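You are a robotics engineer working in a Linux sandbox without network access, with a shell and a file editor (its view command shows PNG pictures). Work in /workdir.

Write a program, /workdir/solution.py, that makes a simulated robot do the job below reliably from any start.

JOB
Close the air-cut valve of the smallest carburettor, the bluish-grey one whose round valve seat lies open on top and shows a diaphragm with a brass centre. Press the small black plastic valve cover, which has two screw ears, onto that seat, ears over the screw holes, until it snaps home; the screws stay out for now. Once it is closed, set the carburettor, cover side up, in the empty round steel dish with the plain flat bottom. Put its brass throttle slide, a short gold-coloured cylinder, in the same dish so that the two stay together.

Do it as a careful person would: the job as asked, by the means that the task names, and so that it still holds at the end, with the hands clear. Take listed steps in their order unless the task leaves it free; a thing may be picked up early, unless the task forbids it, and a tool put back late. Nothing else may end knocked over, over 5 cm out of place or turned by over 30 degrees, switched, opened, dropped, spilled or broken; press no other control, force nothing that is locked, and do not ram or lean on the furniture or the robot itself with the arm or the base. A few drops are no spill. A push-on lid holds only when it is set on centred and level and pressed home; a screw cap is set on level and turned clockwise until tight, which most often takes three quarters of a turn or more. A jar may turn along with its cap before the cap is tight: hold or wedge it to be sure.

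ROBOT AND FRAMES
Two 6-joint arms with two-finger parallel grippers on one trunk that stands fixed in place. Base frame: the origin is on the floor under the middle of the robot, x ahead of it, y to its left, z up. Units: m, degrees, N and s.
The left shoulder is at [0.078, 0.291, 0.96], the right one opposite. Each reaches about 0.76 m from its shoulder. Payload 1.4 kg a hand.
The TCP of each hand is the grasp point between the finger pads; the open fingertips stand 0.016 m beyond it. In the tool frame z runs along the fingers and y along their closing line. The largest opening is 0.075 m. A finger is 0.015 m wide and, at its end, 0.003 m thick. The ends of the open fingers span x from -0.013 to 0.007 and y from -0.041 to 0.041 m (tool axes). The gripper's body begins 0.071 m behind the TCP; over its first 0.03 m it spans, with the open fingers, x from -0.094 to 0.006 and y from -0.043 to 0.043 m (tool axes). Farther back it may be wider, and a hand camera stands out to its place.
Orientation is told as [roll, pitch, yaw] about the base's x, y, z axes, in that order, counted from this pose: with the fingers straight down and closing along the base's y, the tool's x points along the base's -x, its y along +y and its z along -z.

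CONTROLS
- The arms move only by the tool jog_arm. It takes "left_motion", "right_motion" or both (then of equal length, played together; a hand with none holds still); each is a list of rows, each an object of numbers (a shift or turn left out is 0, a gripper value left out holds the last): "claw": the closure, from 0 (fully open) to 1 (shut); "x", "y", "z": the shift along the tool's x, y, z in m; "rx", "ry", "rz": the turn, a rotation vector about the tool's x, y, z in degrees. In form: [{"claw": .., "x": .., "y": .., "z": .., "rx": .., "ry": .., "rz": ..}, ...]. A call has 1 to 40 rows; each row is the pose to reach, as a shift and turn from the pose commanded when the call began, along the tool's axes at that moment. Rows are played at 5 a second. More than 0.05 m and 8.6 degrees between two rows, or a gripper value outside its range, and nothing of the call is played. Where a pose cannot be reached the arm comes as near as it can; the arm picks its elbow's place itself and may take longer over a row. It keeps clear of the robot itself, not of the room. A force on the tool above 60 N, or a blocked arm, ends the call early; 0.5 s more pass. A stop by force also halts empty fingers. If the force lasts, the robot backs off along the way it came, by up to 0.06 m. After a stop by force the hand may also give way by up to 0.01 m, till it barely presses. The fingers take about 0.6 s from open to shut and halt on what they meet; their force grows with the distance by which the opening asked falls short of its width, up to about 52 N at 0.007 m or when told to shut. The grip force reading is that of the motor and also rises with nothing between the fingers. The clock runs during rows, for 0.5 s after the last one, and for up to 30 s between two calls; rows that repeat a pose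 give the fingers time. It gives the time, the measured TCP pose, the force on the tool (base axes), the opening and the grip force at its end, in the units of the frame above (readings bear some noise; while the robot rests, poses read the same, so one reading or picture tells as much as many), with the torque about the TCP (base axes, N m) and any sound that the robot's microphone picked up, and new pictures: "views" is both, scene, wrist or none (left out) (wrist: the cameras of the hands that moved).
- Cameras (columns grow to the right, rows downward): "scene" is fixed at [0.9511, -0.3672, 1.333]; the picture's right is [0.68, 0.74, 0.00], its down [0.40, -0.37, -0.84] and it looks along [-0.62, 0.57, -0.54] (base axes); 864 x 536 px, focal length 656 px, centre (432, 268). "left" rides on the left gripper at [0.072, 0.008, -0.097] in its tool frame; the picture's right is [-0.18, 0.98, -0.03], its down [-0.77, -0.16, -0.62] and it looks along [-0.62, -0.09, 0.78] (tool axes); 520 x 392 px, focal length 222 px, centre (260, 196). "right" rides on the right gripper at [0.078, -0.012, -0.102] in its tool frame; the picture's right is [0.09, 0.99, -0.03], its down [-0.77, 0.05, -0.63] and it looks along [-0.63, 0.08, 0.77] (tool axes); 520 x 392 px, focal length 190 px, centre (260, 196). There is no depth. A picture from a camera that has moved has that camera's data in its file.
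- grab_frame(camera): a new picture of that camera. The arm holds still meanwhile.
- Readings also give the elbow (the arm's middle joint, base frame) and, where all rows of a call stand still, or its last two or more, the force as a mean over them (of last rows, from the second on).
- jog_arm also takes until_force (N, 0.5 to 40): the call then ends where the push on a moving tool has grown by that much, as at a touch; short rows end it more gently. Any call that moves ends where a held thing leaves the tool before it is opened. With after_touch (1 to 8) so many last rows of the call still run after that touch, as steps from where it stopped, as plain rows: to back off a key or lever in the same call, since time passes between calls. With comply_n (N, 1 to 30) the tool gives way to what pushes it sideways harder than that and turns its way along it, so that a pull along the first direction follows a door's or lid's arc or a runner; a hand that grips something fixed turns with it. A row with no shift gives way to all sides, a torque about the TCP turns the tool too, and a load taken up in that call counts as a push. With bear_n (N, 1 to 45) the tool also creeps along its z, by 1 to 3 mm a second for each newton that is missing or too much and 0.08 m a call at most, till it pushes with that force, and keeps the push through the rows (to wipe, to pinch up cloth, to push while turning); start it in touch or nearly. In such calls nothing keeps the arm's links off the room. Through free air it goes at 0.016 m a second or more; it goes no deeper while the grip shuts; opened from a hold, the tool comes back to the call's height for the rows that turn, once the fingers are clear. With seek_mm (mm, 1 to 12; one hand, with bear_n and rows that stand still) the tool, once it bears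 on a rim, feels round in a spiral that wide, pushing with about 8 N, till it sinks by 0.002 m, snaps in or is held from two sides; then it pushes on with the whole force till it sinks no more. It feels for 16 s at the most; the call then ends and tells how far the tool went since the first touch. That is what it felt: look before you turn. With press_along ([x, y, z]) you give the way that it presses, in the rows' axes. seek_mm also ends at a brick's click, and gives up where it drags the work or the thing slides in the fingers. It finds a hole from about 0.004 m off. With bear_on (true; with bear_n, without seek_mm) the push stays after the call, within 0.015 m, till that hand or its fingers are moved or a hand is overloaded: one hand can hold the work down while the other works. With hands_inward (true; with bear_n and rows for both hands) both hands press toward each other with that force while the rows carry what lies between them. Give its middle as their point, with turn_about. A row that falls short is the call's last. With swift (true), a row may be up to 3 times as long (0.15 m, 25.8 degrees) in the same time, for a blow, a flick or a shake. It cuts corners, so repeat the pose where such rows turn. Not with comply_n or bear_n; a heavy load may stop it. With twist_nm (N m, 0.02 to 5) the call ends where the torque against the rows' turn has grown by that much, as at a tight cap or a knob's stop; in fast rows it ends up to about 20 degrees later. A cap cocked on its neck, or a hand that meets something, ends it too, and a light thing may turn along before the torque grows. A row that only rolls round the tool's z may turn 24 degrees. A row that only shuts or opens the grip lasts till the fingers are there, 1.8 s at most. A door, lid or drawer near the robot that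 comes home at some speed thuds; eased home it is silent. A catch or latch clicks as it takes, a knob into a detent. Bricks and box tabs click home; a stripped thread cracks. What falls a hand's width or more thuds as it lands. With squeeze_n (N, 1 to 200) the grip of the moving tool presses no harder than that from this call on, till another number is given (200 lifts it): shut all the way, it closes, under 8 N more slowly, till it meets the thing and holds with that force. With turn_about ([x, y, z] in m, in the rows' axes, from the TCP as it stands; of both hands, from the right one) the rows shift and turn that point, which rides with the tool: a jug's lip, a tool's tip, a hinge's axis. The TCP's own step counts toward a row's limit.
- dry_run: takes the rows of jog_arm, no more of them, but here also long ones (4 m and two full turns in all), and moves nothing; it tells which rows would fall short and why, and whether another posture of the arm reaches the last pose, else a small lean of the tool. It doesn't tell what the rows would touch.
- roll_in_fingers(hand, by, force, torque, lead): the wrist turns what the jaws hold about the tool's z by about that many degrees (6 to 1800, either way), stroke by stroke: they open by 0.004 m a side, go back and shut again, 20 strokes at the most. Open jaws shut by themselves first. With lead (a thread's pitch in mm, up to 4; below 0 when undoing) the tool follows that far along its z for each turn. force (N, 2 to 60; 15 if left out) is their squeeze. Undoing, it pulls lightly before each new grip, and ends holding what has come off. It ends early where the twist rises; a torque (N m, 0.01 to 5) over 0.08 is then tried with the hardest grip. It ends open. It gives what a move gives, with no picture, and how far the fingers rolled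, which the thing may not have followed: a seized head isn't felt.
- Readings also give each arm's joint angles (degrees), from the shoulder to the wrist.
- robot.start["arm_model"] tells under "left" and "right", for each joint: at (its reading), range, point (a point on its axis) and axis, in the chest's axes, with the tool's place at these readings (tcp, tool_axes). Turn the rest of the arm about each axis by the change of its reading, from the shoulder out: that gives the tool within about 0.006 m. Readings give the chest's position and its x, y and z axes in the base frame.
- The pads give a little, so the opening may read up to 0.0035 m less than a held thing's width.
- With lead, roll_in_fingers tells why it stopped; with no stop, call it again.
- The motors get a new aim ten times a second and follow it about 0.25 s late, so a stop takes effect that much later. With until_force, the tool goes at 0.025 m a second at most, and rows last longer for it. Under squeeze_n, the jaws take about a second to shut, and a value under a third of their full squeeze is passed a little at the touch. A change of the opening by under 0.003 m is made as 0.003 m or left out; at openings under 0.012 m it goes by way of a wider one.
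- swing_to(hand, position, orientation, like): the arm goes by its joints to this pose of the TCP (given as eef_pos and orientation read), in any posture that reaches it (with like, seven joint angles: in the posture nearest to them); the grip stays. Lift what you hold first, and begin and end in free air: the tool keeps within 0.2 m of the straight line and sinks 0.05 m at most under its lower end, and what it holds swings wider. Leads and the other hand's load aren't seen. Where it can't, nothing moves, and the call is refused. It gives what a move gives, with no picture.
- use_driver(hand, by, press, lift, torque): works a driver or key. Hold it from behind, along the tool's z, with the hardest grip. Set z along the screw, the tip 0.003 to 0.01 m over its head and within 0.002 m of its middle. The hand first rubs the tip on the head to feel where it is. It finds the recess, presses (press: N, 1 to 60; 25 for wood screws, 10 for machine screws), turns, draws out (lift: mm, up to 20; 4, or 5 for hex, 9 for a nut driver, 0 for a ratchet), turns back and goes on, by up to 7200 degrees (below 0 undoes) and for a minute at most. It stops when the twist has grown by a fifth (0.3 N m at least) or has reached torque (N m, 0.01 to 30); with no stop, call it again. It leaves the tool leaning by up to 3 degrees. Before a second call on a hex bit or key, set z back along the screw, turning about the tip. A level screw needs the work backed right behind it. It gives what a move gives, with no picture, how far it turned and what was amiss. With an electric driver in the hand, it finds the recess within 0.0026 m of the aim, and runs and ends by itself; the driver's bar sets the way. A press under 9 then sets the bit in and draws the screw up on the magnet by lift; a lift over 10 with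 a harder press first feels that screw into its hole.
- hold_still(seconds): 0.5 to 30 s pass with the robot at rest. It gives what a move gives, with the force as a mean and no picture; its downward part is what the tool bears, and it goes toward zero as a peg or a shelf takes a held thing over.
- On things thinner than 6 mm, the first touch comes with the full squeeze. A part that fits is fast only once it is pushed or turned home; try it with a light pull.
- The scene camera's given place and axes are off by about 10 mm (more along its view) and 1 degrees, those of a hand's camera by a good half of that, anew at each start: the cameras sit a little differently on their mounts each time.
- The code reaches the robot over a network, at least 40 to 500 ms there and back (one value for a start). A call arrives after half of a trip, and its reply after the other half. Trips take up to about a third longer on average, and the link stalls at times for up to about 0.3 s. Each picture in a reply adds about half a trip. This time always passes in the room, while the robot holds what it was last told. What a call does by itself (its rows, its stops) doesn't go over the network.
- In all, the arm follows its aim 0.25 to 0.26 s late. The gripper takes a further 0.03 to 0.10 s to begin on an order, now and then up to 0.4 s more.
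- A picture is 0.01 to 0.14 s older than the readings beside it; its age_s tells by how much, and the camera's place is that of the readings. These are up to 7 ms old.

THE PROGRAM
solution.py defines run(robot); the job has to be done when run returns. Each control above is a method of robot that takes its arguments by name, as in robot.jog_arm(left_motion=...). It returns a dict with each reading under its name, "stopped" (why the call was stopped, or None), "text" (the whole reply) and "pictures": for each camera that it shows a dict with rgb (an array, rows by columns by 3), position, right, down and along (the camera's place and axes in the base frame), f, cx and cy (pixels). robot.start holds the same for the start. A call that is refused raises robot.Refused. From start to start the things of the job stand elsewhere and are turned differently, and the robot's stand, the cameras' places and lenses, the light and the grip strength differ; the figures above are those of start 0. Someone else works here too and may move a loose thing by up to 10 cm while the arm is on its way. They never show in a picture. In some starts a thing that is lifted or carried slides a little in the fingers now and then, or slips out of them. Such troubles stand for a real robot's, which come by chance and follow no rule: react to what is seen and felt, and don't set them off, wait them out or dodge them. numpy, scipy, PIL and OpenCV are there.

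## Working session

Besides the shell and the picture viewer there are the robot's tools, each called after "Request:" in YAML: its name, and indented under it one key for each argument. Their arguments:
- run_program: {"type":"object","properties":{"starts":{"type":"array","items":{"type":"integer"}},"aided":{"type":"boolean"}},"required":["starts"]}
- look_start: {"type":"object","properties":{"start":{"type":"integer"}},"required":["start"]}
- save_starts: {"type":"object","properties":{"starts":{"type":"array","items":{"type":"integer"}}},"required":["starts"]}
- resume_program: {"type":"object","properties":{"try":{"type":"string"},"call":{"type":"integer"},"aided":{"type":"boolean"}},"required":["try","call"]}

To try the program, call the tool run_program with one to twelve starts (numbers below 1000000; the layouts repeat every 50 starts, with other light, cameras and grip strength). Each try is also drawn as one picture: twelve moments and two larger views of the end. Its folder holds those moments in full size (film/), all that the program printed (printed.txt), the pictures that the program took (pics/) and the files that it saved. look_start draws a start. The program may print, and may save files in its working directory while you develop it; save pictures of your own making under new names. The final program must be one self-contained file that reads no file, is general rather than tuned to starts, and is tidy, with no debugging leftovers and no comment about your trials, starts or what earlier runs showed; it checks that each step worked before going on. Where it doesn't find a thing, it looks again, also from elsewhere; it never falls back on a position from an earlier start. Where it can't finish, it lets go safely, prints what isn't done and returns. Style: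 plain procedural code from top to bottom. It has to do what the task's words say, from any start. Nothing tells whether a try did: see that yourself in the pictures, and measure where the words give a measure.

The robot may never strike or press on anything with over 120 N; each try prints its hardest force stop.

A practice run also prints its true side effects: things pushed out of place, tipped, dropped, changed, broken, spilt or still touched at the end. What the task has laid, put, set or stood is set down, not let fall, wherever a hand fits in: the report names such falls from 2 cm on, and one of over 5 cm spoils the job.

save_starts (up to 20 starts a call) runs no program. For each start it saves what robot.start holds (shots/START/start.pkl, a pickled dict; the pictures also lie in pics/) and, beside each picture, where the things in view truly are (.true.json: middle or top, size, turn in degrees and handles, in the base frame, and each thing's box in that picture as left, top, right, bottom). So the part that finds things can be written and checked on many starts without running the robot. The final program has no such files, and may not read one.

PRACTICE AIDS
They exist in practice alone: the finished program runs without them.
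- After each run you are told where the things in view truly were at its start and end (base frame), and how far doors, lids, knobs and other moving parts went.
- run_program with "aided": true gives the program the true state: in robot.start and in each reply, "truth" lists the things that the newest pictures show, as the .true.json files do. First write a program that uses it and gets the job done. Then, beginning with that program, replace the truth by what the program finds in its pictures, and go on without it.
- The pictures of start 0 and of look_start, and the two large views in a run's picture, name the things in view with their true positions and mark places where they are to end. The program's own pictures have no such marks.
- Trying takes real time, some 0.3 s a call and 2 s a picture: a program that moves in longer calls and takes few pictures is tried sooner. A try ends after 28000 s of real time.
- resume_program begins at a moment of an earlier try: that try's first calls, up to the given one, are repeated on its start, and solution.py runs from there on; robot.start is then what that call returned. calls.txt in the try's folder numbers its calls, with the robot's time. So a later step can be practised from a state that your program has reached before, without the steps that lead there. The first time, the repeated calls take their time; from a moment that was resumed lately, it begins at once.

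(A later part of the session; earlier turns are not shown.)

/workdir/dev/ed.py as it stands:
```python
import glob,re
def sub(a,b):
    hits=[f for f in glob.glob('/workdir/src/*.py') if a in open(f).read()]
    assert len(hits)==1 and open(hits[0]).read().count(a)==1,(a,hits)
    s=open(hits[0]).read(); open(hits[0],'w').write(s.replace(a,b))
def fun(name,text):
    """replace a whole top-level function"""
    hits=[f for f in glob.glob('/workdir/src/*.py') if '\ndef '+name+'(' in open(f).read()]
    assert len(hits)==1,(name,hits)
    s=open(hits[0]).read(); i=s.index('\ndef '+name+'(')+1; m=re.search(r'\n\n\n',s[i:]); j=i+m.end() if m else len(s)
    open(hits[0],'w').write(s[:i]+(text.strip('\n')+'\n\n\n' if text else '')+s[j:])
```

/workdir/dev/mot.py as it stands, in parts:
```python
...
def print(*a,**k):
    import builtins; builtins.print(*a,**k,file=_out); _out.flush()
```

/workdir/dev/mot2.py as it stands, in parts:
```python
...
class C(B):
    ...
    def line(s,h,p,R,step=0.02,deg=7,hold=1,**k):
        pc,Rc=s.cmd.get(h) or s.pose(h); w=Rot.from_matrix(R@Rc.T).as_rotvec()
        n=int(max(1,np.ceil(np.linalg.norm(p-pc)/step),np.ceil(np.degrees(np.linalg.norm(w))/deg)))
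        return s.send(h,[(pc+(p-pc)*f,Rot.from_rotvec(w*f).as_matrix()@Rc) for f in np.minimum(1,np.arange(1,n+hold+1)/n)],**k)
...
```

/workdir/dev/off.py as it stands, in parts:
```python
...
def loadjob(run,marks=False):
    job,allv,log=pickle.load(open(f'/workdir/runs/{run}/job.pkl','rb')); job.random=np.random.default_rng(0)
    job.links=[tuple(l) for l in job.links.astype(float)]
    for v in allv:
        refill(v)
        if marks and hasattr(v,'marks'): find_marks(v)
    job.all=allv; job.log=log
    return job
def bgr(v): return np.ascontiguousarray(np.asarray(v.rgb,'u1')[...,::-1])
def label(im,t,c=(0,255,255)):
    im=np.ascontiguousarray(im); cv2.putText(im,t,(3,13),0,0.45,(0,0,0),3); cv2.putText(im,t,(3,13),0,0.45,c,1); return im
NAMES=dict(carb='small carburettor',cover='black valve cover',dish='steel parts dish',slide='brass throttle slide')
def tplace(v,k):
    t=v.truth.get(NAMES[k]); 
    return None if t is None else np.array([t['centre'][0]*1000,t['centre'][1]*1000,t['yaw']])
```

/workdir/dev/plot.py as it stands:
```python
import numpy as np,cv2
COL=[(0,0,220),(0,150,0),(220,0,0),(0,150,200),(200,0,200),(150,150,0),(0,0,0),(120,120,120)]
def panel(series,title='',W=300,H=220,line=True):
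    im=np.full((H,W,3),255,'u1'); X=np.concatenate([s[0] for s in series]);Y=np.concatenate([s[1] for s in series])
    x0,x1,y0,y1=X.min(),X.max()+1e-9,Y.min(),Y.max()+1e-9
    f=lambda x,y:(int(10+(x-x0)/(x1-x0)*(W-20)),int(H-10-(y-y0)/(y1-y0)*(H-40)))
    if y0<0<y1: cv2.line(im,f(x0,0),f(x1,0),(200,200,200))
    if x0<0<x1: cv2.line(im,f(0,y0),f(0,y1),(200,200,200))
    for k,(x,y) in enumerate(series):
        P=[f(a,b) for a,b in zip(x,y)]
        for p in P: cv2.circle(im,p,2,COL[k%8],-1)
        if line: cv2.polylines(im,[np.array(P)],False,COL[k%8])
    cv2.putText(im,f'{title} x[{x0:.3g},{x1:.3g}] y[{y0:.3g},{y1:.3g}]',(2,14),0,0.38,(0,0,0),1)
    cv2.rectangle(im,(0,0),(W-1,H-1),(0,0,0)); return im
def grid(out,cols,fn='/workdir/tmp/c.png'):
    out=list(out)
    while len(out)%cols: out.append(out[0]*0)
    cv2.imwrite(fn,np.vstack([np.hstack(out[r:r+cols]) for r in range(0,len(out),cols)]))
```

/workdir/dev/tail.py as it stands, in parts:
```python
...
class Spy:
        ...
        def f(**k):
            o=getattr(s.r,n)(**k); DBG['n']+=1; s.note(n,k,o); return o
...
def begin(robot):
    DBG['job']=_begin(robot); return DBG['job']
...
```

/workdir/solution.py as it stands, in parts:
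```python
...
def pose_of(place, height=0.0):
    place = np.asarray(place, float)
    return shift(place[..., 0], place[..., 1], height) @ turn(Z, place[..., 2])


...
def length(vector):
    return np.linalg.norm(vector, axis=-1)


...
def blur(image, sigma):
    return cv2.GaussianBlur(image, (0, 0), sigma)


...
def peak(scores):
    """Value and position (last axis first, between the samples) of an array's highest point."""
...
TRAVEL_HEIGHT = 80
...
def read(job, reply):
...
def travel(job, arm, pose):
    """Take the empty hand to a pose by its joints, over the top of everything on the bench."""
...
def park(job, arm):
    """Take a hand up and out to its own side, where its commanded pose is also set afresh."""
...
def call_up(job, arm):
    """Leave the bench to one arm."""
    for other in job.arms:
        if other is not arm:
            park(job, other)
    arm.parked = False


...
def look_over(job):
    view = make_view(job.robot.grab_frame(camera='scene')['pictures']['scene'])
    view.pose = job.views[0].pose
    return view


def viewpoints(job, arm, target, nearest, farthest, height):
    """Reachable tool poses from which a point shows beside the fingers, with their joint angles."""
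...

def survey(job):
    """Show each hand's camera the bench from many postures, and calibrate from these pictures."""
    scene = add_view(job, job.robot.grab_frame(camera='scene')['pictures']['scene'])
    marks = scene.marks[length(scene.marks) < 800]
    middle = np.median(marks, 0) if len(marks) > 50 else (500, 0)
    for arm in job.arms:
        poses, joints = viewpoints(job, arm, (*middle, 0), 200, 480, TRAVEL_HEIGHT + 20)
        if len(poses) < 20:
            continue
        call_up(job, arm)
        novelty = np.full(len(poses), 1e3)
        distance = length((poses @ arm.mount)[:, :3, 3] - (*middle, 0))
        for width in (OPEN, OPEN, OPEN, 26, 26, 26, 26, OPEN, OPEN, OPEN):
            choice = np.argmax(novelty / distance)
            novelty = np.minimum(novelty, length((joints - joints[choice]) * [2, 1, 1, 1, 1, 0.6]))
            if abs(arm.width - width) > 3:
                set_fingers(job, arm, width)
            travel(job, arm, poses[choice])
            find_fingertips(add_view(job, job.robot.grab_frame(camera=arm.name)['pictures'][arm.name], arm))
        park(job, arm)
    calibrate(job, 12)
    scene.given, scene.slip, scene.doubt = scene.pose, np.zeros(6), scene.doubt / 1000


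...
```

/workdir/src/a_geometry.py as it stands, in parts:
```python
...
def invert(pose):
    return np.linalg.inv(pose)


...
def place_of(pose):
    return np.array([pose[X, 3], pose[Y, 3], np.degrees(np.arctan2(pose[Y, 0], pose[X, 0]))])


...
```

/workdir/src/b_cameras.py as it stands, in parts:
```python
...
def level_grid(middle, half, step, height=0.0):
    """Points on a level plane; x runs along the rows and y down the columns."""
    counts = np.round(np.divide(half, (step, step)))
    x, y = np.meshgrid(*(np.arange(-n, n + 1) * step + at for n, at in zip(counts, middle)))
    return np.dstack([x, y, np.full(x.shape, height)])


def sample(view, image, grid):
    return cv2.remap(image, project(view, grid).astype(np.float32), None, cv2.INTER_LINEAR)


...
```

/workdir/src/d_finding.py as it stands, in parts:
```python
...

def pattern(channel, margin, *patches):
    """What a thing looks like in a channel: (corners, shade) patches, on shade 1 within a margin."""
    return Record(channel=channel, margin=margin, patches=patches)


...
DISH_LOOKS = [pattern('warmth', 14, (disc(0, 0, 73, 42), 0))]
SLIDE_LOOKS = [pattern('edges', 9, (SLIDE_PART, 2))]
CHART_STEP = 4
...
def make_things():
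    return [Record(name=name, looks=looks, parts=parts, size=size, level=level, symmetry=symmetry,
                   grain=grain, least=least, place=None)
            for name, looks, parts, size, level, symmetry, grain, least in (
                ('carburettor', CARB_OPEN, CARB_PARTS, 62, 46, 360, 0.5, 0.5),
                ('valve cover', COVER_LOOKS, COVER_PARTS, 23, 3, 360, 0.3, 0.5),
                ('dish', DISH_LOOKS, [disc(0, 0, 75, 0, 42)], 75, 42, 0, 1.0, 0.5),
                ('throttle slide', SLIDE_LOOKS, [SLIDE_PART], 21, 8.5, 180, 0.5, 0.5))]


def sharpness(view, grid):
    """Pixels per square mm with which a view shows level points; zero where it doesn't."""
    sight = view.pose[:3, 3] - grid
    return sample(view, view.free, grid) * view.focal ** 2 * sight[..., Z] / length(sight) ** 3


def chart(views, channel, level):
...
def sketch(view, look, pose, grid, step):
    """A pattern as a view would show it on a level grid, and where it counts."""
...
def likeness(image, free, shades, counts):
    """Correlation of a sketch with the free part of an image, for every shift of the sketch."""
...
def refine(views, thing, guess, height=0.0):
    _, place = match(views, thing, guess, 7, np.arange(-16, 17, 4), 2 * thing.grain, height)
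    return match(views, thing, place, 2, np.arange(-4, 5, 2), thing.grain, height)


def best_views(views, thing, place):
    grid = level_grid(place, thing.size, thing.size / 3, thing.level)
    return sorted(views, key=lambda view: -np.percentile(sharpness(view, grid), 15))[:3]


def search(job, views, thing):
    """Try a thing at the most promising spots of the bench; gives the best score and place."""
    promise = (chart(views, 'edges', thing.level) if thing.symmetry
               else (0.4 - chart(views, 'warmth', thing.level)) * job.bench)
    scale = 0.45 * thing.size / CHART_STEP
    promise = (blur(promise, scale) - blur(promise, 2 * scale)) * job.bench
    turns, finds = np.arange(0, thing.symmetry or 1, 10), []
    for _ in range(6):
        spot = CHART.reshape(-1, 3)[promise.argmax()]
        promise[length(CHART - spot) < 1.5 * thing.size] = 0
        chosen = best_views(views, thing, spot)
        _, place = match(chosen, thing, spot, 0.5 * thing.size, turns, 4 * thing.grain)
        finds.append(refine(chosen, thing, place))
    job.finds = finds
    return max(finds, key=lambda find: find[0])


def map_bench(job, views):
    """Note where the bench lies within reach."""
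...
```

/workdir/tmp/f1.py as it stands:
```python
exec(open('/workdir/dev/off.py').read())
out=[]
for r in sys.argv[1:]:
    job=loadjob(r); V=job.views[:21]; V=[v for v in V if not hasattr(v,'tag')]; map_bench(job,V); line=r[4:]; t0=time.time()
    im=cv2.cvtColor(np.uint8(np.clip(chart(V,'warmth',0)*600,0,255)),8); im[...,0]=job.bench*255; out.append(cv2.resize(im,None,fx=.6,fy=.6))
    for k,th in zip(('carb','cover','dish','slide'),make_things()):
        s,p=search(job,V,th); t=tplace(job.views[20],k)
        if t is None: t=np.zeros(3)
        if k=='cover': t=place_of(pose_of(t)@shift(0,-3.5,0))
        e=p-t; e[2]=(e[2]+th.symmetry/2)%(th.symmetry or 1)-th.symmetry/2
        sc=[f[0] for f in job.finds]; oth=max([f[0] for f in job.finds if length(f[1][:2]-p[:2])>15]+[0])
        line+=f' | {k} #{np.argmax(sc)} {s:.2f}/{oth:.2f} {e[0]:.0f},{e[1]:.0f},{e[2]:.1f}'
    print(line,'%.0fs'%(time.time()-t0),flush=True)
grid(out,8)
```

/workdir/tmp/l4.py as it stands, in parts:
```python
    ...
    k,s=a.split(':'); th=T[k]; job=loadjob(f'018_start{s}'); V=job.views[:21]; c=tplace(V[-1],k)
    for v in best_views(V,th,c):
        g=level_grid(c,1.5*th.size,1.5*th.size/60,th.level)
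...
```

View /workdir/tmp/c.png

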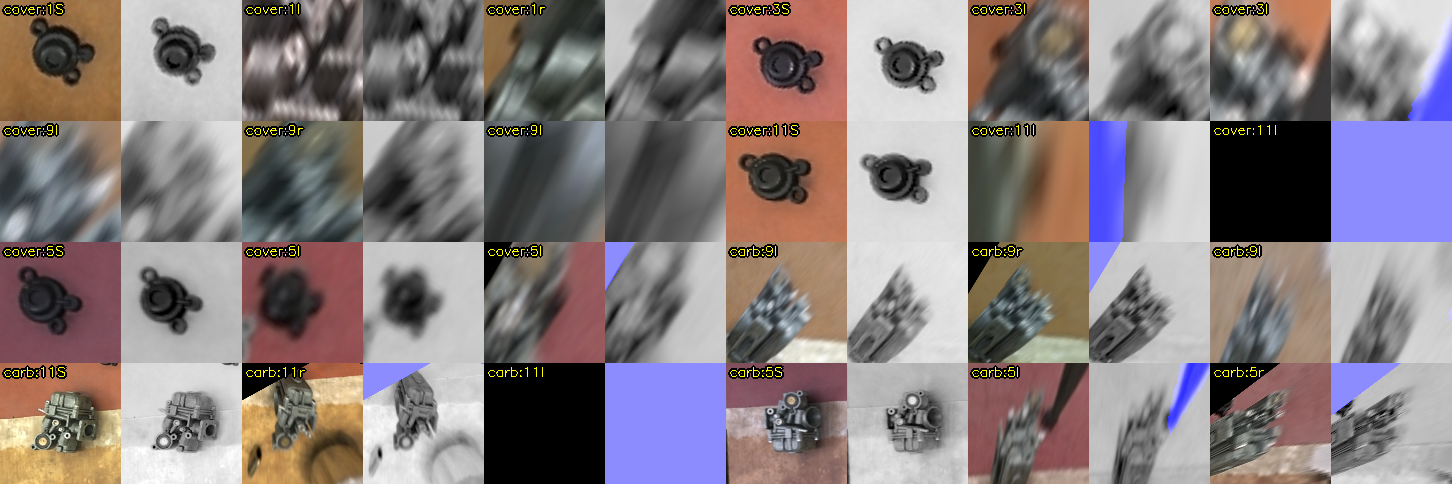

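```bash
cd /workdir && python - <<'EOF'
exec(open('dev/ed.py').read())
sub("SLIDE_LOOKS = [pattern('edges', 9, (SLIDE_PART, 2))]","SLIDE_LOOKS = [pattern('grey', 9, (SLIDE_PART, 2), striped=True)]")
sub("def pattern(channel, margin, *patches):","def pattern(channel, margin, *patches, striped=False):")
sub("patches=patches)","patches=patches, striped=striped)")
sub("21, 8.5, 180, 0.5, 0.5","21, 8.5, 180, 0.35, 0.5")
fun('sharpness','''
def sharpness(view, grid):
    """How well a view shows level points: best from near and from straight above."""
    sight = view.pose[:3, 3] - grid
    return sample(view, view.free, grid) * view.focal ** 2 * sight[..., Z] ** 3 / length(sight) ** 5
''')
fun('best_views','')
fun('match','''
def stripes(image, yaw, step):
    """How strongly an image is striped along a direction."""
    down, right = np.gradient(image, step)
    slope = (right + 1j * down) * np.exp(-1j * np.radians(yaw))
    return blur(np.float32(np.tanh(20 * (abs(slope.imag) - abs(slope.real)))), 1.5 / step)


def match(views, thing, guess, reach, turns, step, height=0.0):
    """The score and place at which a thing best fits the three best views, near a guess."""
    inner = level_grid(guess, 1.3 * thing.size + 8, step, thing.level + height)
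    border = round(reach / step)
    outer = level_grid(guess, (len(inner) // 2 + border) * step, step, thing.level + height)
    core = level_grid(guess, thing.size, thing.size / 3, thing.level + height)
    weights = np.array([np.sqrt(sharpness(view, core)).mean() + 1e-6 for view in views])
    weights[np.argsort(-weights)[3:]] = 0
    scores = 0
    for (view, weight), look in product(zip(views, weights / weights.sum()), thing.looks):
        if weight > 0:
            pixels = step * view.focal / length(view.pose[:3, 3] - core[3, 3])
            image = sample(view, blur(getattr(view, look.channel), 0.4 * pixels), outer)
            free = np.floor(sample(view, view.free, outer))
            scores += weight / len(thing.looks) * np.array([
                likeness(stripes(image, yaw, step) if look.striped else image, free,
                         *sketch(view, look, pose_of((*guess[:2], yaw), height), inner, step))
                for yaw in guess[2] + turns])
    score, (x, y, index) = peak(scores)
    return score, np.add(guess, [(x - border) * step, (y - border) * step,
                                 np.interp(index, range(len(turns)), turns)])
''')
sub('''        chosen = best_views(views, thing, spot)
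        _, place = match(chosen, thing, spot, 0.5 * thing.size, turns, 4 * thing.grain)
        finds.append(refine(chosen, thing, place))''','''        _, place = match(views, thing, spot, 0.5 * thing.size, turns, 4 * thing.grain)
        finds.append(refine(views, thing, place))''')
sub('''def survey(job):''','''def look_at(job, target, distance, earlier=()):
    """Look at a point from as steeply above as a hand can, and not from where earlier views did."""
    options = []
    for arm in job.arms:
        poses, _ = viewpoints(job, arm, target, distance, distance + 250, TRAVEL_HEIGHT)
        sight = (poses @ arm.mount)[:, :3, 3] - target
        way = sight / length(sight)[:, None]
        cost = length(sight) / way[:, Z] ** 1.5 * (1.25 if arm.parked else 1)
        for view in earlier:
            other = view.pose[:3, 3] - target
            cost *= 1 + np.exp(-length(way - other / length(other)) ** 2 / 0.1)
        options += zip(cost, [arm] * len(cost), poses)
    if not options:
        return look_over(job)
    _, arm, pose = min(options, key=lambda option: option[0])
    call_up(job, arm)
    travel(job, arm, pose)
    return look(job, arm)


def overview(job):
    """Fresh pictures of the whole bench within reach, each time from other places."""
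    views, spots = [look_over(job)], CHART[cv2.erode(job.bench, np.ones((31, 31))) > 0]
    targets = [job.random.choice(spots)]
    while len(targets) < 7:
        targets.append(spots[np.min([length(spots - target) for target in targets], 0).argmax()])
    nearest = np.argmin([length(spots - target) for target in targets], 0)
    for target in sorted((spots[nearest == i].mean(0) for i in range(7)), key=lambda spot: spot[Y]):
        views.append(look_at(job, target, 280))
    return views


def survey(job):''')
EOF
cat > dev/x1.py <<'EOF'
def run(robot):
    job=begin(robot)
    for arm in job.arms: park(job,arm)
    survey(job); map_bench(job,job.views)
    for v in overview(job): v.tag='ov'
    for arm in job.arms: park(job,arm)
EOF
cat > b.sh <<'EOF'
#!/bin/sh
cat /workdir/src/[a-y]*.py "${1:-/workdir/src/z_run.py}" /workdir/dev/tail.py > /workdir/solution.py && python -m py_compile /workdir/solution.py
EOF
chmod +x b.sh; ./b.sh dev/x1.py
```

```text
(no output)
```

Request:
run_program:
  starts: [0,3,9,11,12,15,16,17,18,19]
  aided: true

```text
start 0: the program ran to its end; ended at 212 s after 74 calls; force stops 0; side effects: none; picture: runs/019_start0/film.png
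truly, at the start (base frame, m): small carburettor middle [0.659, 0.021, 0.806], turned 163.0 degrees; steel parts dish middle [0.616, 0.284, 0.803], turned 144.0 degrees; brass throttle slide middle [0.542, 0.017, 0.791], turned 140.0 degrees; valve diaphragm middle [0.654, 0.056, 0.827]
truly, at the end (base frame, m): small carburettor middle [0.659, 0.021, 0.806], turned 163.0 degrees; steel parts dish middle [0.616, 0.284, 0.803], turned 144.0 degrees; brass throttle slide middle [0.542, 0.017, 0.791], turned 140.0 degrees

start 3: the program ran to its end; ended at 192 s after 73 calls; force stops 0; side effects: none; picture: runs/019_start3/film.png
truly, at the start (base frame, m): small carburettor middle [0.622, -0.039, 0.808], turned -62.0 degrees; steel parts dish middle [0.753, 0.18, 0.806], turned -120.0 degrees; brass throttle slide middle [0.548, 0.18, 0.793], turned -171.0 degrees; valve diaphragm middle [0.601, -0.068, 0.829]
truly, at the end (base frame, m): small carburettor middle [0.622, -0.039, 0.808], turned -62.0 degrees; steel parts dish middle [0.753, 0.18, 0.806], turned -120.0 degrees; brass throttle slide middle [0.548, 0.18, 0.793], turned -171.0 degrees

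start 9: the program ran to its end; ended at 198 s after 73 calls; force stops 0; side effects: none; picture: runs/019_start9/film.png
truly, at the start (base frame, m): small carburettor middle [0.624, -0.059, 0.809], turned -50.0 degrees; steel parts dish middle [0.743, 0.161, 0.806], turned 17.0 degrees; brass throttle slide middle [0.502, 0.028, 0.794], turned 76.0 degrees; valve diaphragm middle [0.61, -0.092, 0.83]
truly, at the end (base frame, m): small carburettor middle [0.624, -0.059, 0.809], turned -50.0 degrees; steel parts dish middle [0.743, 0.161, 0.806], turned 17.0 degrees; brass throttle slide middle [0.502, 0.028, 0.794], turned 76.0 degrees

start 11: the program ran to its end; ended at 209 s after 72 calls; force stops 0; side effects: none; picture: runs/019_start11/film.png
truly, at the start (base frame, m): small carburettor middle [0.374, -0.031, 0.803], turned -171.0 degrees; steel parts dish middle [0.484, 0.142, 0.8], turned -99.0 degrees; brass throttle slide middle [0.3, 0.119, 0.788], turned 119.0 degrees; valve diaphragm middle [0.353, -0.002, 0.824]; black valve cover middle [0.424, -0.14, 0.783], turned -110.0 degrees; wire brush middle [0.586, 0.419, 0.799], turned -83.0 degrees
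truly, at the end (base frame, m): small carburettor middle [0.374, -0.031, 0.803], turned -171.0 degrees; steel parts dish middle [0.484, 0.142, 0.8], turned -99.0 degrees; brass throttle slide middle [0.3, 0.119, 0.788], turned 119.0 degrees; wire brush middle [0.586, 0.419, 0.799], turned -83.0 degrees

start 12: the program ran to its end; ended at 121 s after 46 calls; force stops 0; side effects: none; picture: runs/019_start12/film.png
truly, at the start (base frame, m): small carburettor middle [0.529, 0.442, 0.81], turned -21.0 degrees; steel parts dish middle [0.384, 0.659, 0.808], turned 34.0 degrees; brass throttle slide middle [0.228, 0.573, 0.795], turned -166.0 degrees; valve diaphragm middle [0.532, 0.407, 0.831]; black valve cover middle [0.608, 0.39, 0.791], turned -44.0 degrees
truly, at the end (base frame, m): small carburettor middle [0.529, 0.442, 0.81], turned -21.0 degrees; steel parts dish middle [0.384, 0.659, 0.808], turned 34.0 degrees; brass throttle slide middle [0.228, 0.573, 0.795], turned -166.0 degrees; valve diaphragm middle [0.532, 0.407, 0.831]; wire brush middle [0.159, 0.859, 0.807], turned -76.0 degrees

start 15: the program ran to its end; ended at 218 s after 72 calls; force stops 0; side effects: none; picture: runs/019_start15/film.png
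truly, at the start (base frame, m): small carburettor middle [0.695, -0.142, 0.805], turned -1.0 degrees; steel parts dish middle [0.591, 0.175, 0.802], turned -171.0 degrees; brass throttle slide middle [0.583, -0.101, 0.79], turned -94.0 degrees; valve diaphragm middle [0.71, -0.174, 0.826]; black valve cover middle [0.671, -0.28, 0.786], turned -104.0 degrees
truly, at the end (base frame, m): small carburettor middle [0.695, -0.142, 0.805], turned -1.0 degrees; steel parts dish middle [0.591, 0.175, 0.802], turned -171.0 degrees; brass throttle slide middle [0.583, -0.101, 0.79], turned -94.0 degrees

start 16: the program ran to its end; ended at 240 s after 73 calls; force stops 0; side effects: none; picture: runs/019_start16/film.png
truly, at the start (base frame, m): small carburettor middle [0.414, -0.094, 0.797], turned 64.0 degrees; steel parts dish middle [0.504, 0.095, 0.794], turned 18.0 degrees; brass throttle slide middle [0.33, 0.192, 0.782], turned 112.0 degrees; valve diaphragm middle [0.449, -0.093, 0.818]; black valve cover middle [0.405, -0.223, 0.778], turned -103.0 degrees; wire brush middle [0.562, 0.312, 0.793], turned -78.0 degrees; paper offcut middle [0.678, -0.111, 0.792], its own corners [[0.649, -0.058, 0.785], [0.661, -0.158, 0.774], [0.689, -0.149, 0.789], [0.716, -0.074, 0.817]], 100% lying open
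truly, at the end (base frame, m): small carburettor middle [0.414, -0.094, 0.797], turned 64.0 degrees; steel parts dish middle [0.504, 0.095, 0.794], turned 18.0 degrees; brass throttle slide middle [0.33, 0.192, 0.782], turned 112.0 degrees; black valve cover middle [0.405, -0.223, 0.778], turned -103.0 degrees; long paper towel middle [0.587, -0.567, 0.775], its own corners [[0.502, -0.481, 0.774], [0.478, -0.578, 0.774], [0.676, -0.611, 0.776], [0.618, -0.508, 0.776]], 100% lying open

start 17: the program ran to its end; ended at 200 s after 74 calls; force stops 0; side effects: none; picture: runs/019_start17/film.png
truly, at the start (base frame, m): small carburettor middle [0.735, -0.255, 0.807], turned 159.0 degrees; steel parts dish middle [0.7, -0.048, 0.805], turned 70.0 degrees; brass throttle slide middle [0.613, -0.155, 0.792], turned 6.0 degrees; black valve cover middle [0.671, -0.363, 0.788], turned -68.0 degrees
truly, at the end (base frame, m): small carburettor middle [0.735, -0.255, 0.807], turned 159.0 degrees; steel parts dish middle [0.7, -0.048, 0.805], turned 70.0 degrees; brass throttle slide middle [0.613, -0.155, 0.792], turned 6.0 degrees

start 18: the program ran to its end; ended at 216 s after 74 calls; force stops 0; side effects: none; picture: runs/019_start18/film.png
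truly, at the start (base frame, m): small carburettor middle [0.704, 0.027, 0.808], turned 100.0 degrees; steel parts dish middle [0.614, 0.162, 0.805], turned -179.0 degrees; brass throttle slide middle [0.615, 0.06, 0.793], turned 165.0 degrees
truly, at the end (base frame, m): small carburettor middle [0.704, 0.027, 0.808], turned 100.0 degrees; steel parts dish middle [0.614, 0.162, 0.805], turned -179.0 degrees; brass throttle slide middle [0.615, 0.06, 0.793], turned 165.0 degrees
truly, parts that move: parts scale tare button slides from 0 (shut) to 2 (open) mm: -0 at the start, -0 to -0 on the way, -0 at the end

start 19: the program ran to its end; ended at 214 s after 75 calls; force stops 0; side effects: none; picture: runs/019_start19/film.png
truly, at the start (base frame, m): small carburettor middle [0.421, 0.066, 0.798], turned 90.0 degrees; steel parts dish middle [0.441, 0.218, 0.796], turned 95.0 degrees; brass throttle slide middle [0.313, 0.132, 0.783], turned -168.0 degrees; black valve cover middle [0.399, -0.089, 0.779], turned -70.0 degrees; valve diaphragm middle [0.452, 0.082, 0.819]; wire brush middle [0.472, 0.526, 0.795], turned -81.0 degrees; paper offcut middle [0.661, 0.069, 0.799], its own corners [[0.627, 0.119, 0.792], [0.654, 0.022, 0.775], [0.677, 0.033, 0.795], [0.689, 0.108, 0.834]], 98% lying open
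truly, at the end (base frame, m): small carburettor middle [0.421, 0.066, 0.798], turned 90.0 degrees; steel parts dish middle [0.441, 0.218, 0.796], turned 95.0 degrees; brass throttle slide middle [0.313, 0.132, 0.783], turned -168.0 degrees; wire brush middle [0.472, 0.526, 0.795], turned -81.0 degrees; small cleaning brush middle [0.573, 0.567, 0.783], turned -116.0 degrees
truly, parts that move: parts scale tare button slides from 0 (shut) to 2 (open) mm: -0 at the start, -0 to -0 on the way, -0 at the end
```

```bash
cd /workdir && sed -i "s/V=job.views\[:21\]; V=\[v for v in V if not hasattr(v,'tag')\]; map_bench(job,V)/V=[v for v in job.all if hasattr(v,'tag')]; map_bench(job,job.views)/; s/job.views\[20\]/job.views[-1]/; s/grid(out,8)/grid(out,10)/" tmp/f1.py && python tmp/f1.py $(cd runs; ls -d 019*)
```

```text
start0 | carb #0 0.75/0.24 2,-0,0.8 | cover #0 0.88/0.53 0,-1,-0.8 | dish #0 0.80/0.40 3,0,0.2 | slide #1 0.61/0.59 1,0,1.6 15s
start11 | carb #0 0.58/0.26 -5,-3,0.5 | cover #0 0.85/0.57 -4,-3,0.5 | dish #0 0.85/0.36 -3,-3,0.6 | slide #1 0.64/0.51 -7,-3,6.7 15s
start12 | carb #0 0.68/0.35 12,-5,1.0 | cover #0 0.88/0.58 14,-5,0.9 | dish #0 0.84/0.43 12,-4,0.2 | slide #1 0.51/0.49 12,-6,3.4 16s
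start15 | carb #0 0.57/0.37 0,3,1.1 | cover #0 0.83/0.69 3,2,-0.2 | dish #0 0.84/0.33 2,2,0.8 | slide #2 0.54/0.48 -4,2,18.1 16s
start16 | carb #0 0.64/0.32 8,3,-0.0 | cover #0 0.90/0.58 10,1,0.7 | dish #0 0.87/0.47 8,2,0.1 | slide #3 0.45/0.45 338,-196,-38.1 16s
start17 | carb #0 0.68/0.24 -4,2,0.6 | cover #0 0.91/0.63 -3,1,0.5 | dish #0 0.82/0.35 -7,4,0.5 | slide #1 0.76/0.49 -5,2,2.0 16s
start18 | carb #0 0.72/0.32 11,5,0.3 | cover #0 0.83/0.66 12,4,0.6 | dish #0 0.77/0.40 12,7,0.0 | slide #1 0.66/0.50 12,3,3.7 16s
start19 | carb #1 0.66/0.26 9,-5,-0.4 | cover #0 0.70/0.70 9,-5,2.0 | dish #0 0.79/0.43 10,-4,0.0 | slide #1 0.66/0.53 416,508,64.4 15s
start3 | carb #0 0.67/0.23 1,2,-0.4 | cover #0 0.89/0.48 2,1,0.8 | dish #0 0.84/0.45 -1,2,0.9 | slide #4 0.54/0.45 269,-10,70.3 15s
start9 | carb #0 0.64/0.24 5,-1,0.1 | cover #0 0.75/0.66 5,-2,0.6 | dish #0 0.81/0.34 2,-1,0.8 | slide #1 0.55/0.53 5,1,4.7 16s
```

View /workdir/tmp/c.png

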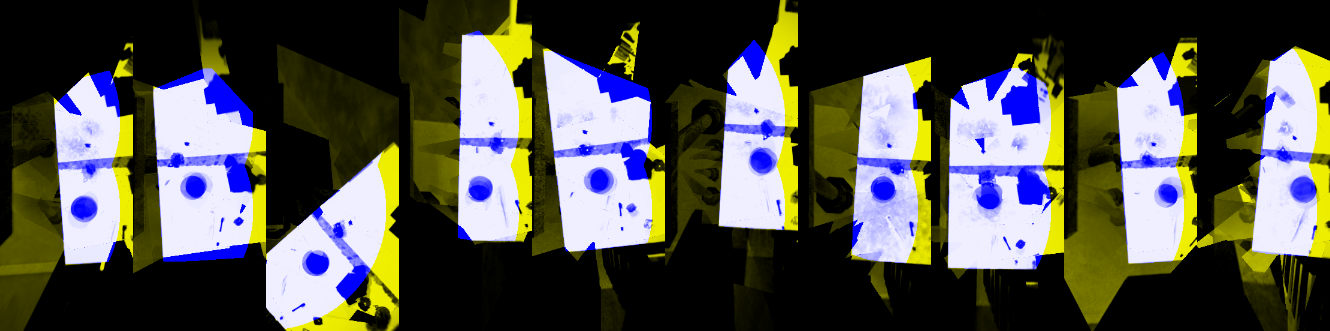

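```bash
cd /workdir && cat > tmp/f2.py <<'EOF'
exec(open('/workdir/dev/off.py').read())
out=[]; T=dict(zip(('carb','cover','dish','slide'),make_things()))
for a in sys.argv[1:]:
    k,s=a.split(':'); th=T[k]; job=loadjob(f'019_start{s}'); V=[v for v in job.all if hasattr(v,'tag')]; map_bench(job,job.views)
    search(job,V,th); t=tplace(V[-1],k)
    F=sorted(job.finds,key=lambda f:-f[0]); good=[f for f in F if length(f[1][:2]-t[:2])<25][:1] or [refine(V,th,t)]; bad=[f for f in F if length(f[1][:2]-t[:2])>25][:1]
    for sc,c in good+bad:
        core=level_grid(c,th.size,th.size/3,th.level)
        for v in sorted(V,key=lambda v:-np.sqrt(sharpness(v,core)).mean())[:3]:
            g=level_grid(c,40,40/60,th.level)
            out.append(label(sample(v,bgr(v),g),s+(v.arm.name[0] if v.arm else 'S')+' %.2f'%sc))
            im=cv2.cvtColor(np.uint8(np.clip(128+stripes(sample(v,v.grey,g),c[2],40/60)*127,0,255)),8); im[sample(v,v.free,g)<1,0]=255; out.append(im)
grid(out,12)
EOF
python tmp/f2.py slide:0 slide:16 slide:19 slide:3 slide:15 slide:9 cover:19 cover:15
```

```text
(no output)
```

View /workdir/tmp/c.png

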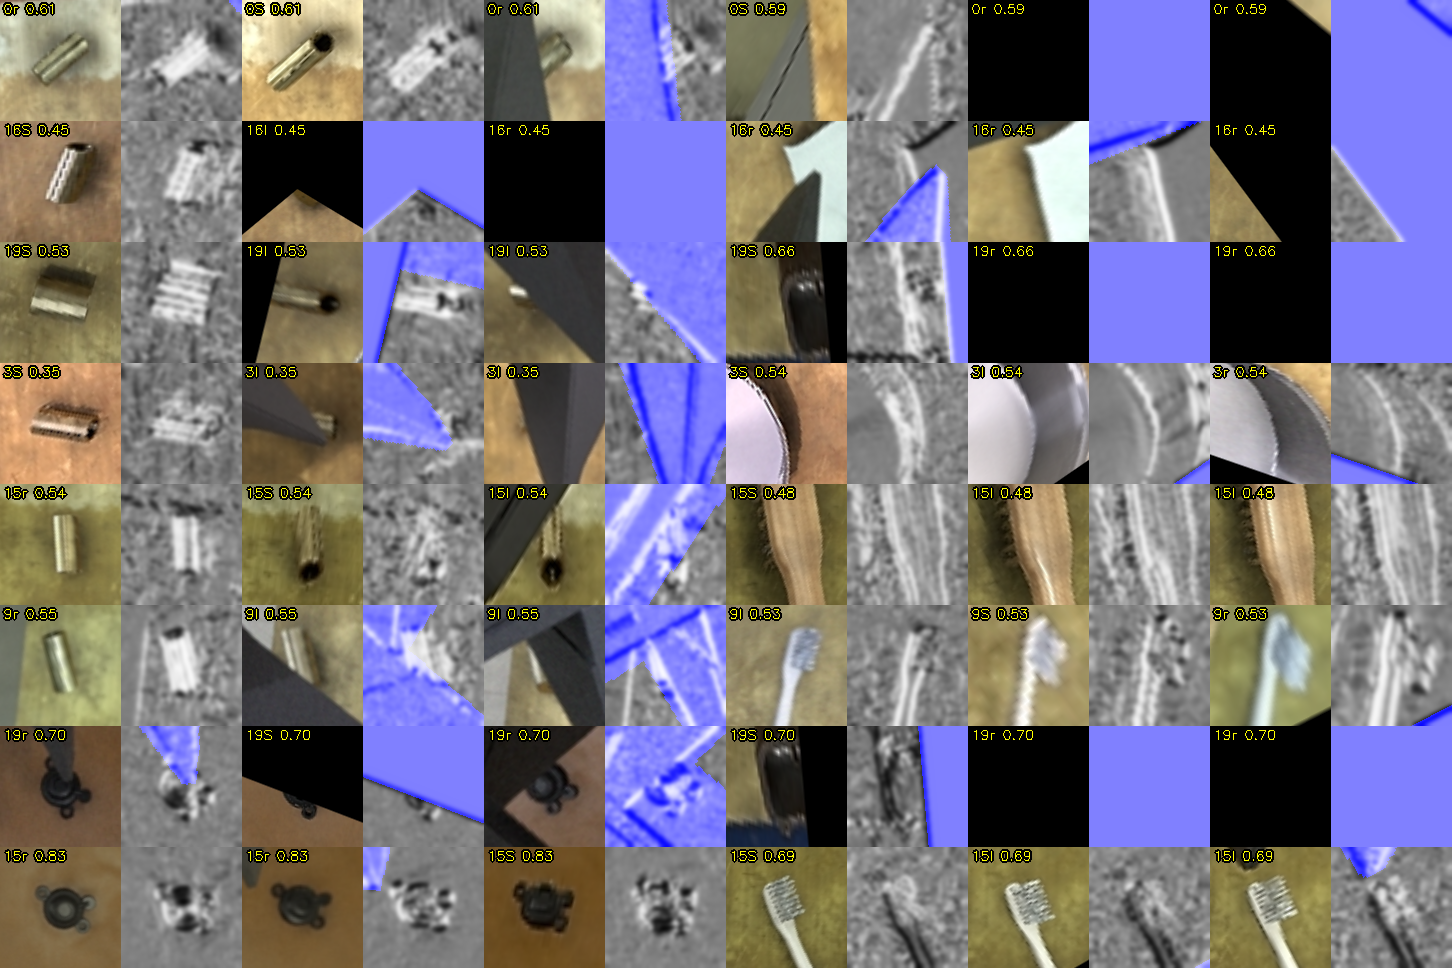

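```bash
cd /workdir && cat > tmp/f3.py <<'EOF'
exec(open('/workdir/dev/off.py').read())
T=dict(zip(('carb','cover','dish','slide'),make_things()))
L=[SLIDE_LOOKS[0],pattern('grey',22,(SLIDE_PART,2),striped=True),pattern('edges',9,(SLIDE_PART,2)),pattern('edges',22,(SLIDE_PART,2)),pattern('warmth',9,(SLIDE_PART,2)),pattern('tone',9,(SLIDE_PART,2))]
th=T['slide']; th.size=26; th.looks=[L[1],L[3]]
def each(V,c): return np.array([match(V,Record(**{**vars(th),'looks':[l]}),c,1,np.zeros(1),.5)[0] for l in L])
A=[];B=[];C=[]
for r in sorted(glob.glob('runs/018*')):
    job=loadjob(r[5:]); V=[v for v in job.all if getattr(v,'tag','')==NAMES['slide']]; s,c=refine(V,th,tplace(V[0],'slide')); A.append([s,*each(V,c)])
for r in sorted(glob.glob('runs/019*')):
    job=loadjob(r[5:]); V=[v for v in job.all if hasattr(v,'tag')]; map_bench(job,job.views); search(job,V,th); t=tplace(V[-1],'slide')
    for s,c in job.finds: (B if length(c[:2]-t[:2])<25 else C).append([s,*each(V,c)])
for M in (A,B,C): print(len(M)); print(np.percentile(M,[0,10,50,90,100],axis=0))
EOF
python tmp/f3.py
```

```text
12
[[ 0.53  0.37  0.47  0.51  0.6  -0.63 -0.43]
 [ 0.64  0.59  0.65  0.59  0.61 -0.58 -0.38]
 [ 0.69  0.67  0.71  0.65  0.68 -0.46 -0.3 ]
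 [ 0.72  0.72  0.73  0.73  0.74 -0.21 -0.01]
 [ 0.73  0.73  0.75  0.73  0.75 -0.02  0.23]]
10
[[ 0.41  0.31  0.33  0.47  0.5  -0.53 -0.46]
 [ 0.52  0.48  0.46  0.5   0.53 -0.48 -0.33]
 [ 0.59  0.54  0.56  0.6   0.61 -0.35 -0.18]
 [ 0.69  0.66  0.66  0.7   0.72  0.07  0.14]
 [ 0.74  0.75  0.76  0.71  0.73  0.09  0.19]]
50
[[ 0.16 -0.01  0.01  0.07  0.12 -0.6  -0.65]
 [ 0.25  0.2   0.17  0.24  0.26 -0.41 -0.39]
 [ 0.36  0.34  0.33  0.38  0.42 -0.08 -0.25]
 [ 0.47  0.49  0.48  0.52  0.55  0.15  0.1 ]
 [ 0.5   0.6   0.55  0.55  0.66  0.39  0.34]]
```

```bash
cd /workdir && python - <<'EOF'
exec(open('dev/ed.py').read())
sub("SLIDE_LOOKS = [pattern('grey', 9, (SLIDE_PART, 2), striped=True)]","SLIDE_LOOKS = [pattern('grey', 22, (SLIDE_PART, 2), striped=True),\n               pattern('edges', 22, (SLIDE_PART, 2))]")
sub("1.3 * thing.size + 8","thing.size + thing.looks[0].margin + 3")
EOF
cat > tmp/f4.py <<'EOF'
exec(open('/workdir/dev/off.py').read())
T=dict(zip(('carb','cover','dish','slide'),make_things())); M={k:[] for k in T}; SK={k:[] for k in T}
for r in sorted(glob.glob('runs/018*')):
    job=loadjob(r[5:]); line=r[9:]
    for k in ('carb','cover','dish','slide'):
        th=T[k]; V=[v for v in job.all if getattr(v,'tag','')==NAMES[k]]
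        s,c=match(V,th,tplace(V[0],k),16,np.zeros(1),4*th.grain); s,c=refine(V,th,c); line+=f' | {k} {s:.2f}'
        for v in V:
            s1,c1=refine([v],th,c); o=COVER_HOME if k=='carb' else np.eye(4); d=place_of(invert(pose_of(c)@o)@pose_of(c1)@o)
            if k!='dish': line+=' (%.1f %.1f %.1f)'%tuple(d)
            u=Record(**{**vars(v),'pose':invert(pose_of(c1))@v.pose}); h=dict(carb=55,cover=27.5,dish=110,slide=27.5)[k]; g=level_grid((0,0),h,h/250,th.level)
            M[k].append(sample(u,v.tone,g)); sh,cn=sketch(u,th.looks[-1],np.eye(4),g,h/250); SK[k].append(sh*cn+50*(1-cn))
    print(line)
out=[]
for D in (M,SK):
  for k in ('carb','cover','dish'):
    m=np.mean(D[k],0); lo,hi=np.percentile(m,[0,99.5]); im=cv2.cvtColor(np.uint8(np.clip((m-lo)/(hi-lo)*255,0,255)),8); h=dict(carb=55,cover=27.5,dish=110)[k]
    for x in range(-110,111,5 if k!='dish' else 10):
        for y in range(-110,111,5 if k!='dish' else 10): cv2.circle(im,(round(250+x*250/h),round(250+y*250/h)),1 if x%10==0 and y%10==0 else 0,(0,0,255) if x and y else (0,255,0),-1)
    out.append(im)
grid(out,3)
EOF
python tmp/f4.py
```

```text
start1 | carb 0.77 (-0.1 0.1 -0.1) (0.0 -0.1 0.1) (0.2 -0.2 -0.0) | cover 0.90 (0.1 -0.1 -0.4) (-0.1 0.1 0.1) | dish 0.79 | slide 0.67 (0.3 0.3 -0.8) (-0.8 -2.7 -2.0)
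start10 | carb 0.78 (0.0 -0.1 -0.0) (-0.1 -0.0 0.2) (-0.0 0.1 0.0) | cover 0.93 (0.3 0.3 -0.3) (-0.3 -0.3 0.3) | dish 0.80 | slide 0.72 (0.1 0.9 -2.0) (-0.3 -1.1 -2.4)
start11 | carb 0.79 (0.1 -0.1 0.2) (-0.2 0.5 -0.4) (-0.3 -0.5 -0.5) | cover 0.87 (-0.0 -0.8 0.7) (0.1 0.9 0.4) | dish 0.84 | slide 0.73 (-1.2 -0.9 -3.9) (0.7 0.5 1.8)
start13 | carb 0.76 (0.1 -0.1 -0.1) (0.0 0.3 0.3) (0.2 -0.1 0.1) | cover 0.85 (-1.1 0.1 -0.5) (1.6 -0.2 0.2) | dish 0.88 | slide 0.70 (-0.8 1.2 11.2) (0.2 -0.1 -0.2)
start2 | carb 0.75 (-0.0 -0.2 -0.2) (-0.1 0.1 0.0) (0.0 0.0 0.0) | cover 0.90 (-0.3 0.3 0.1) (0.4 -0.5 -0.2) | dish 0.89 | slide 0.70 (0.0 0.7 0.6) (0.0 -1.7 1.2)
start3 | carb 0.71 (0.0 0.1 0.1) (0.1 0.1 0.0) (-0.7 -0.6 -0.7) | cover 0.90 (-0.2 0.2 -0.1) (0.4 -0.6 0.4) | dish 0.87 | slide 0.72 (-0.3 0.1 -0.6) (0.2 -0.1 0.9)
start4 | carb 0.76 (0.1 -0.0 0.1) (-0.2 0.1 -0.2) (0.0 -0.1 -0.0) | cover 0.92 (0.1 0.1 -0.0) (-0.1 -0.1 -0.0) | dish 0.79 | slide 0.67 (0.5 -0.8 0.9) (-0.7 0.6 0.1)
start5 | carb 0.75 (0.1 0.0 -0.1) (0.1 -0.1 0.0) (-0.0 0.0 -0.1) | cover 0.93 (0.0 0.4 -0.0) (0.0 -0.5 -0.0) | dish 0.86 | slide 0.53 (-2.6 -0.2 0.9) (1.2 0.2 -0.4)
start6 | carb 0.75 (-0.1 -0.1 -0.1) (0.1 0.1 0.1) (-0.1 0.1 0.0) | cover 0.91 (0.1 -0.0 0.0) (-0.2 -0.0 -0.0) | dish 0.76 | slide 0.70 (0.7 0.0 -0.1) (-1.6 -0.0 1.1)
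start7 | carb 0.77 (0.0 0.1 -0.0) (-0.1 0.1 0.1) (0.1 -0.4 -0.0) | cover 0.89 (-0.1 -0.6 0.0) (0.3 0.9 -0.1) | dish 0.85 | slide 0.67 (-0.4 2.0 0.8) (0.3 -0.1 -0.2)
start8 | carb 0.75 (0.1 0.0 0.2) (-0.1 -0.3 0.1) (0.2 0.5 0.2) | cover 0.90 (-0.2 0.2 -0.1) (0.4 -0.3 0.2) | dish 0.88 | slide 0.64 (-1.2 0.4 -1.3) (1.1 -1.3 6.5)
start9 | carb 0.75 (0.0 0.0 0.1) (0.2 0.0 0.1) (-0.0 -0.1 -0.2) | cover 0.81 (0.0 -1.9 1.0) (-0.4 2.8 1.4) | dish 0.84 | slide 0.67 (0.8 0.3 0.7) (-0.9 -0.1 0.2)
```

View /workdir/tmp/c.png

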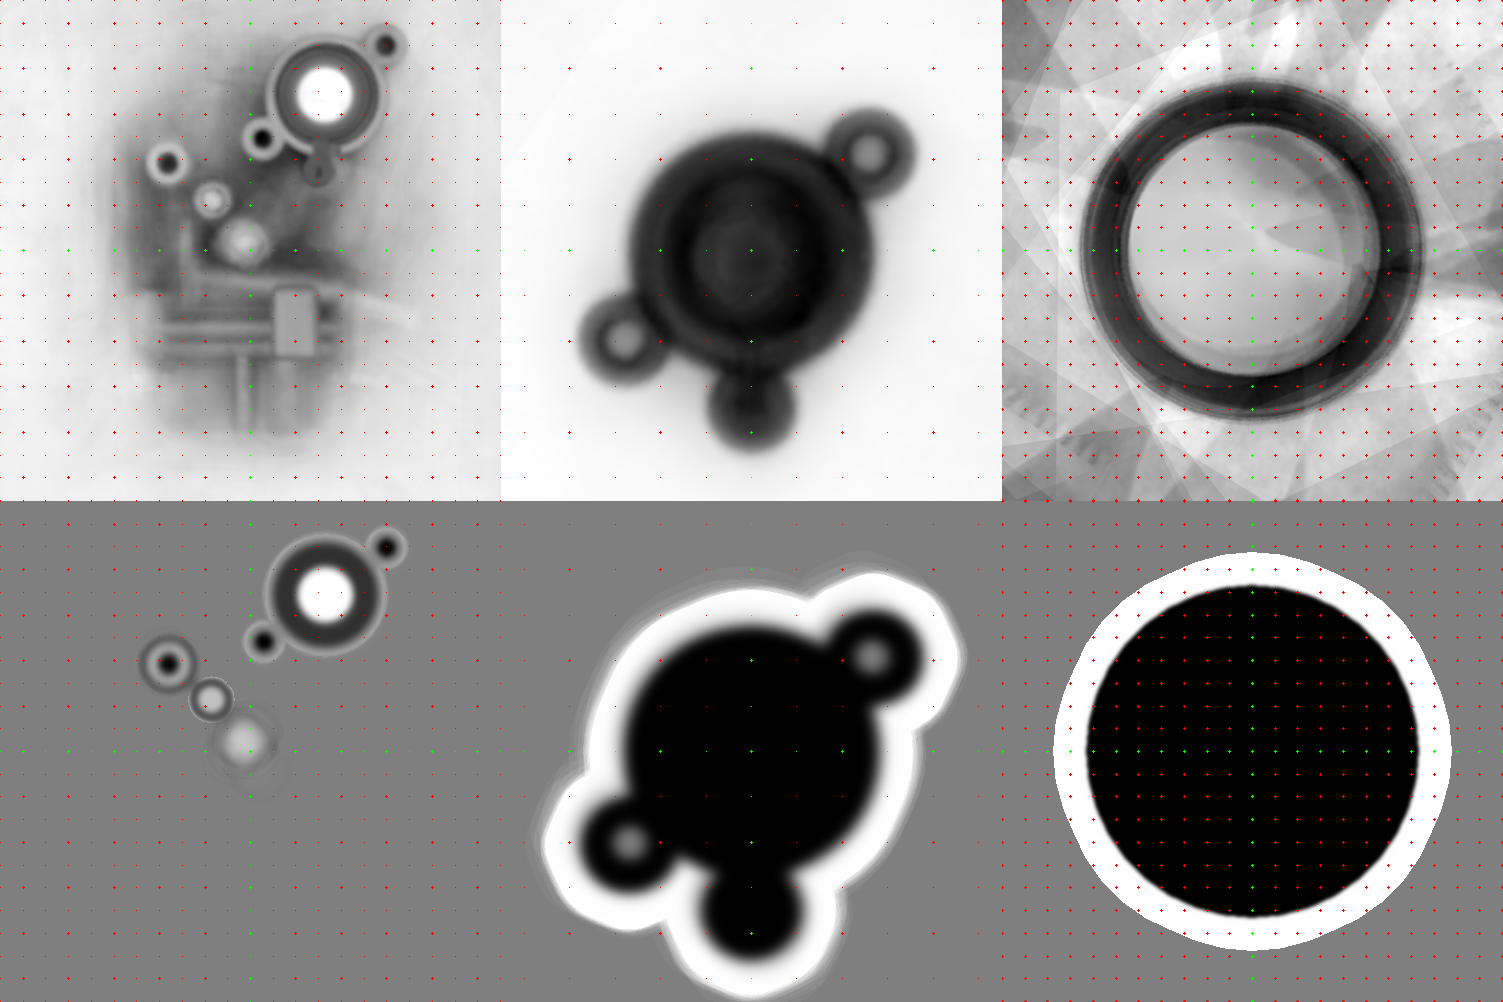

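```bash
cd /workdir && cat > tmp/f5.py <<'EOF'
exec(open('/workdir/dev/off.py').read())
T=dict(zip(('carb','cover','dish','slide'),make_things()))
for r in sorted(glob.glob('runs/018*')):
    job=loadjob(r[5:]); line=r[9:]; L=np.array(job.links)
    for k in ('carb','cover'):
        th=T[k]; V=[v for v in job.all if getattr(v,'tag','')==NAMES[k]]
        s,c=match(V,th,tplace(V[0],k),16,np.zeros(1),4*th.grain); s,c=refine(V,th,c)
        hs=np.arange(-8,8.1,1); sc=[match(V,th,c,5,np.zeros(1),.5,h)[0] for h in hs]; line+=f' | {k} h {peak(np.array(sc))[1][0]-8:.1f}'
    for v in V:
        i=[u is v for u in job.views].index(True); line+=f' n{((L[:,0]==i)|(L[:,1]==i)).sum()} {np.round(v.slip,1)} q{np.round(v.joints).astype(int)}'
    print(' '.join(line.split()))
EOF
python tmp/f5.py
```

```text
start1 | carb h -0.3 | cover h -1.4 n396 [-0.2 0.7 0.4 0. 0. 0. ] q[ 27 44 55 66 -15 -57] n34 [ 0.1 -0.2 -0.2 0.1 0. -0. ] q[15 53 41 72 5 73]
start10 | carb h -0.0 | cover h -1.2 n56 [-0.2 0.3 0.2 0.1 0. -0.1] q[ -5 -4 120 58 -12 -91] n0 [0. 0. 0. 0. 0. 0.] q[-26 12 104 65 10 98]
start11 | carb h -0.5 | cover h -0.7 n127 [-0. 0.6 -0. 0.2 -0. 0.1] q[ 14 35 72 43 -37 7] n0 [0. 0. 0. 0. 0. 0.] q[ 12 17 98 33 6 109]
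start13 | carb h -0.2 | cover h 1.1 n458 [ 1.1 0. -0.8 -0.2 0.1 -0.3] q[ 22 37 69 53 -17 -15] n0 [0. 0. 0. 0. 0. 0.] q[ 28 24 96 35 45 104]
start2 | carb h -0.2 | cover h -0.4 n467 [ 0.3 0.4 0.4 -0. -0. -0.2] q[-30 12 103 57 -10 -23] n0 [0. 0. 0. 0. 0. 0.] q[-26 26 90 80 30 67]
start3 | carb h -0.3 | cover h -0.8 n0 [0. 0. 0. 0. 0. 0.] q[ 3 51 52 27 -6 105] n36 [ 0.3 -0.1 -0.1 0.1 0.1 0. ] q[17 50 50 23 20 55]
start4 | carb h -0.2 | cover h -1.0 n0 [0. 0. 0. 0. 0. 0.] q[-37 14 101 57 4 37] n0 [0. 0. 0. 0. 0. 0.] q[-19 -31 149 3 19 60]
start5 | carb h -0.2 | cover h -0.4 n0 [0. 0. 0. 0. 0. 0.] q[-10 60 30 50 -15 95] n0 [0. 0. 0. 0. 0. 0.] q[ 8 52 39 53 27 111]
start6 | carb h -0.3 | cover h -0.5 n514 [-0. -0. 0.3 -0.1 -0.1 -0. ] q[ 12 33 82 28 -26 45] n439 [-0.4 0.9 0.6 -0.1 -0. 0. ] q[ 31 36 70 64 -2 -96]
start7 | carb h -0.2 | cover h 0.6 n560 [-0. 0.4 0.2 0. 0. 0. ] q[ 21 57 32 39 -10 -95] n0 [0. 0. 0. 0. 0. 0.] q[ 18 63 23 44 17 106]
start8 | carb h -0.4 | cover h -1.3 n560 [ 0. 0.1 0.1 0.1 0. -0. ] q[ 16 52 43 69 -10 28] n348 [-0.6 0.5 0.5 0.1 -0. -0.1] q[ 24 39 62 77 -21 -84]
start9 | carb h -0.1 | cover h -1.8 n0 [0. 0. 0. 0. 0. 0.] q[ 4 62 25 49 2 100] n398 [-0.4 2.1 0.7 -0.2 -0. -0.2] q[ 12 53 46 34 -13 -101]
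```

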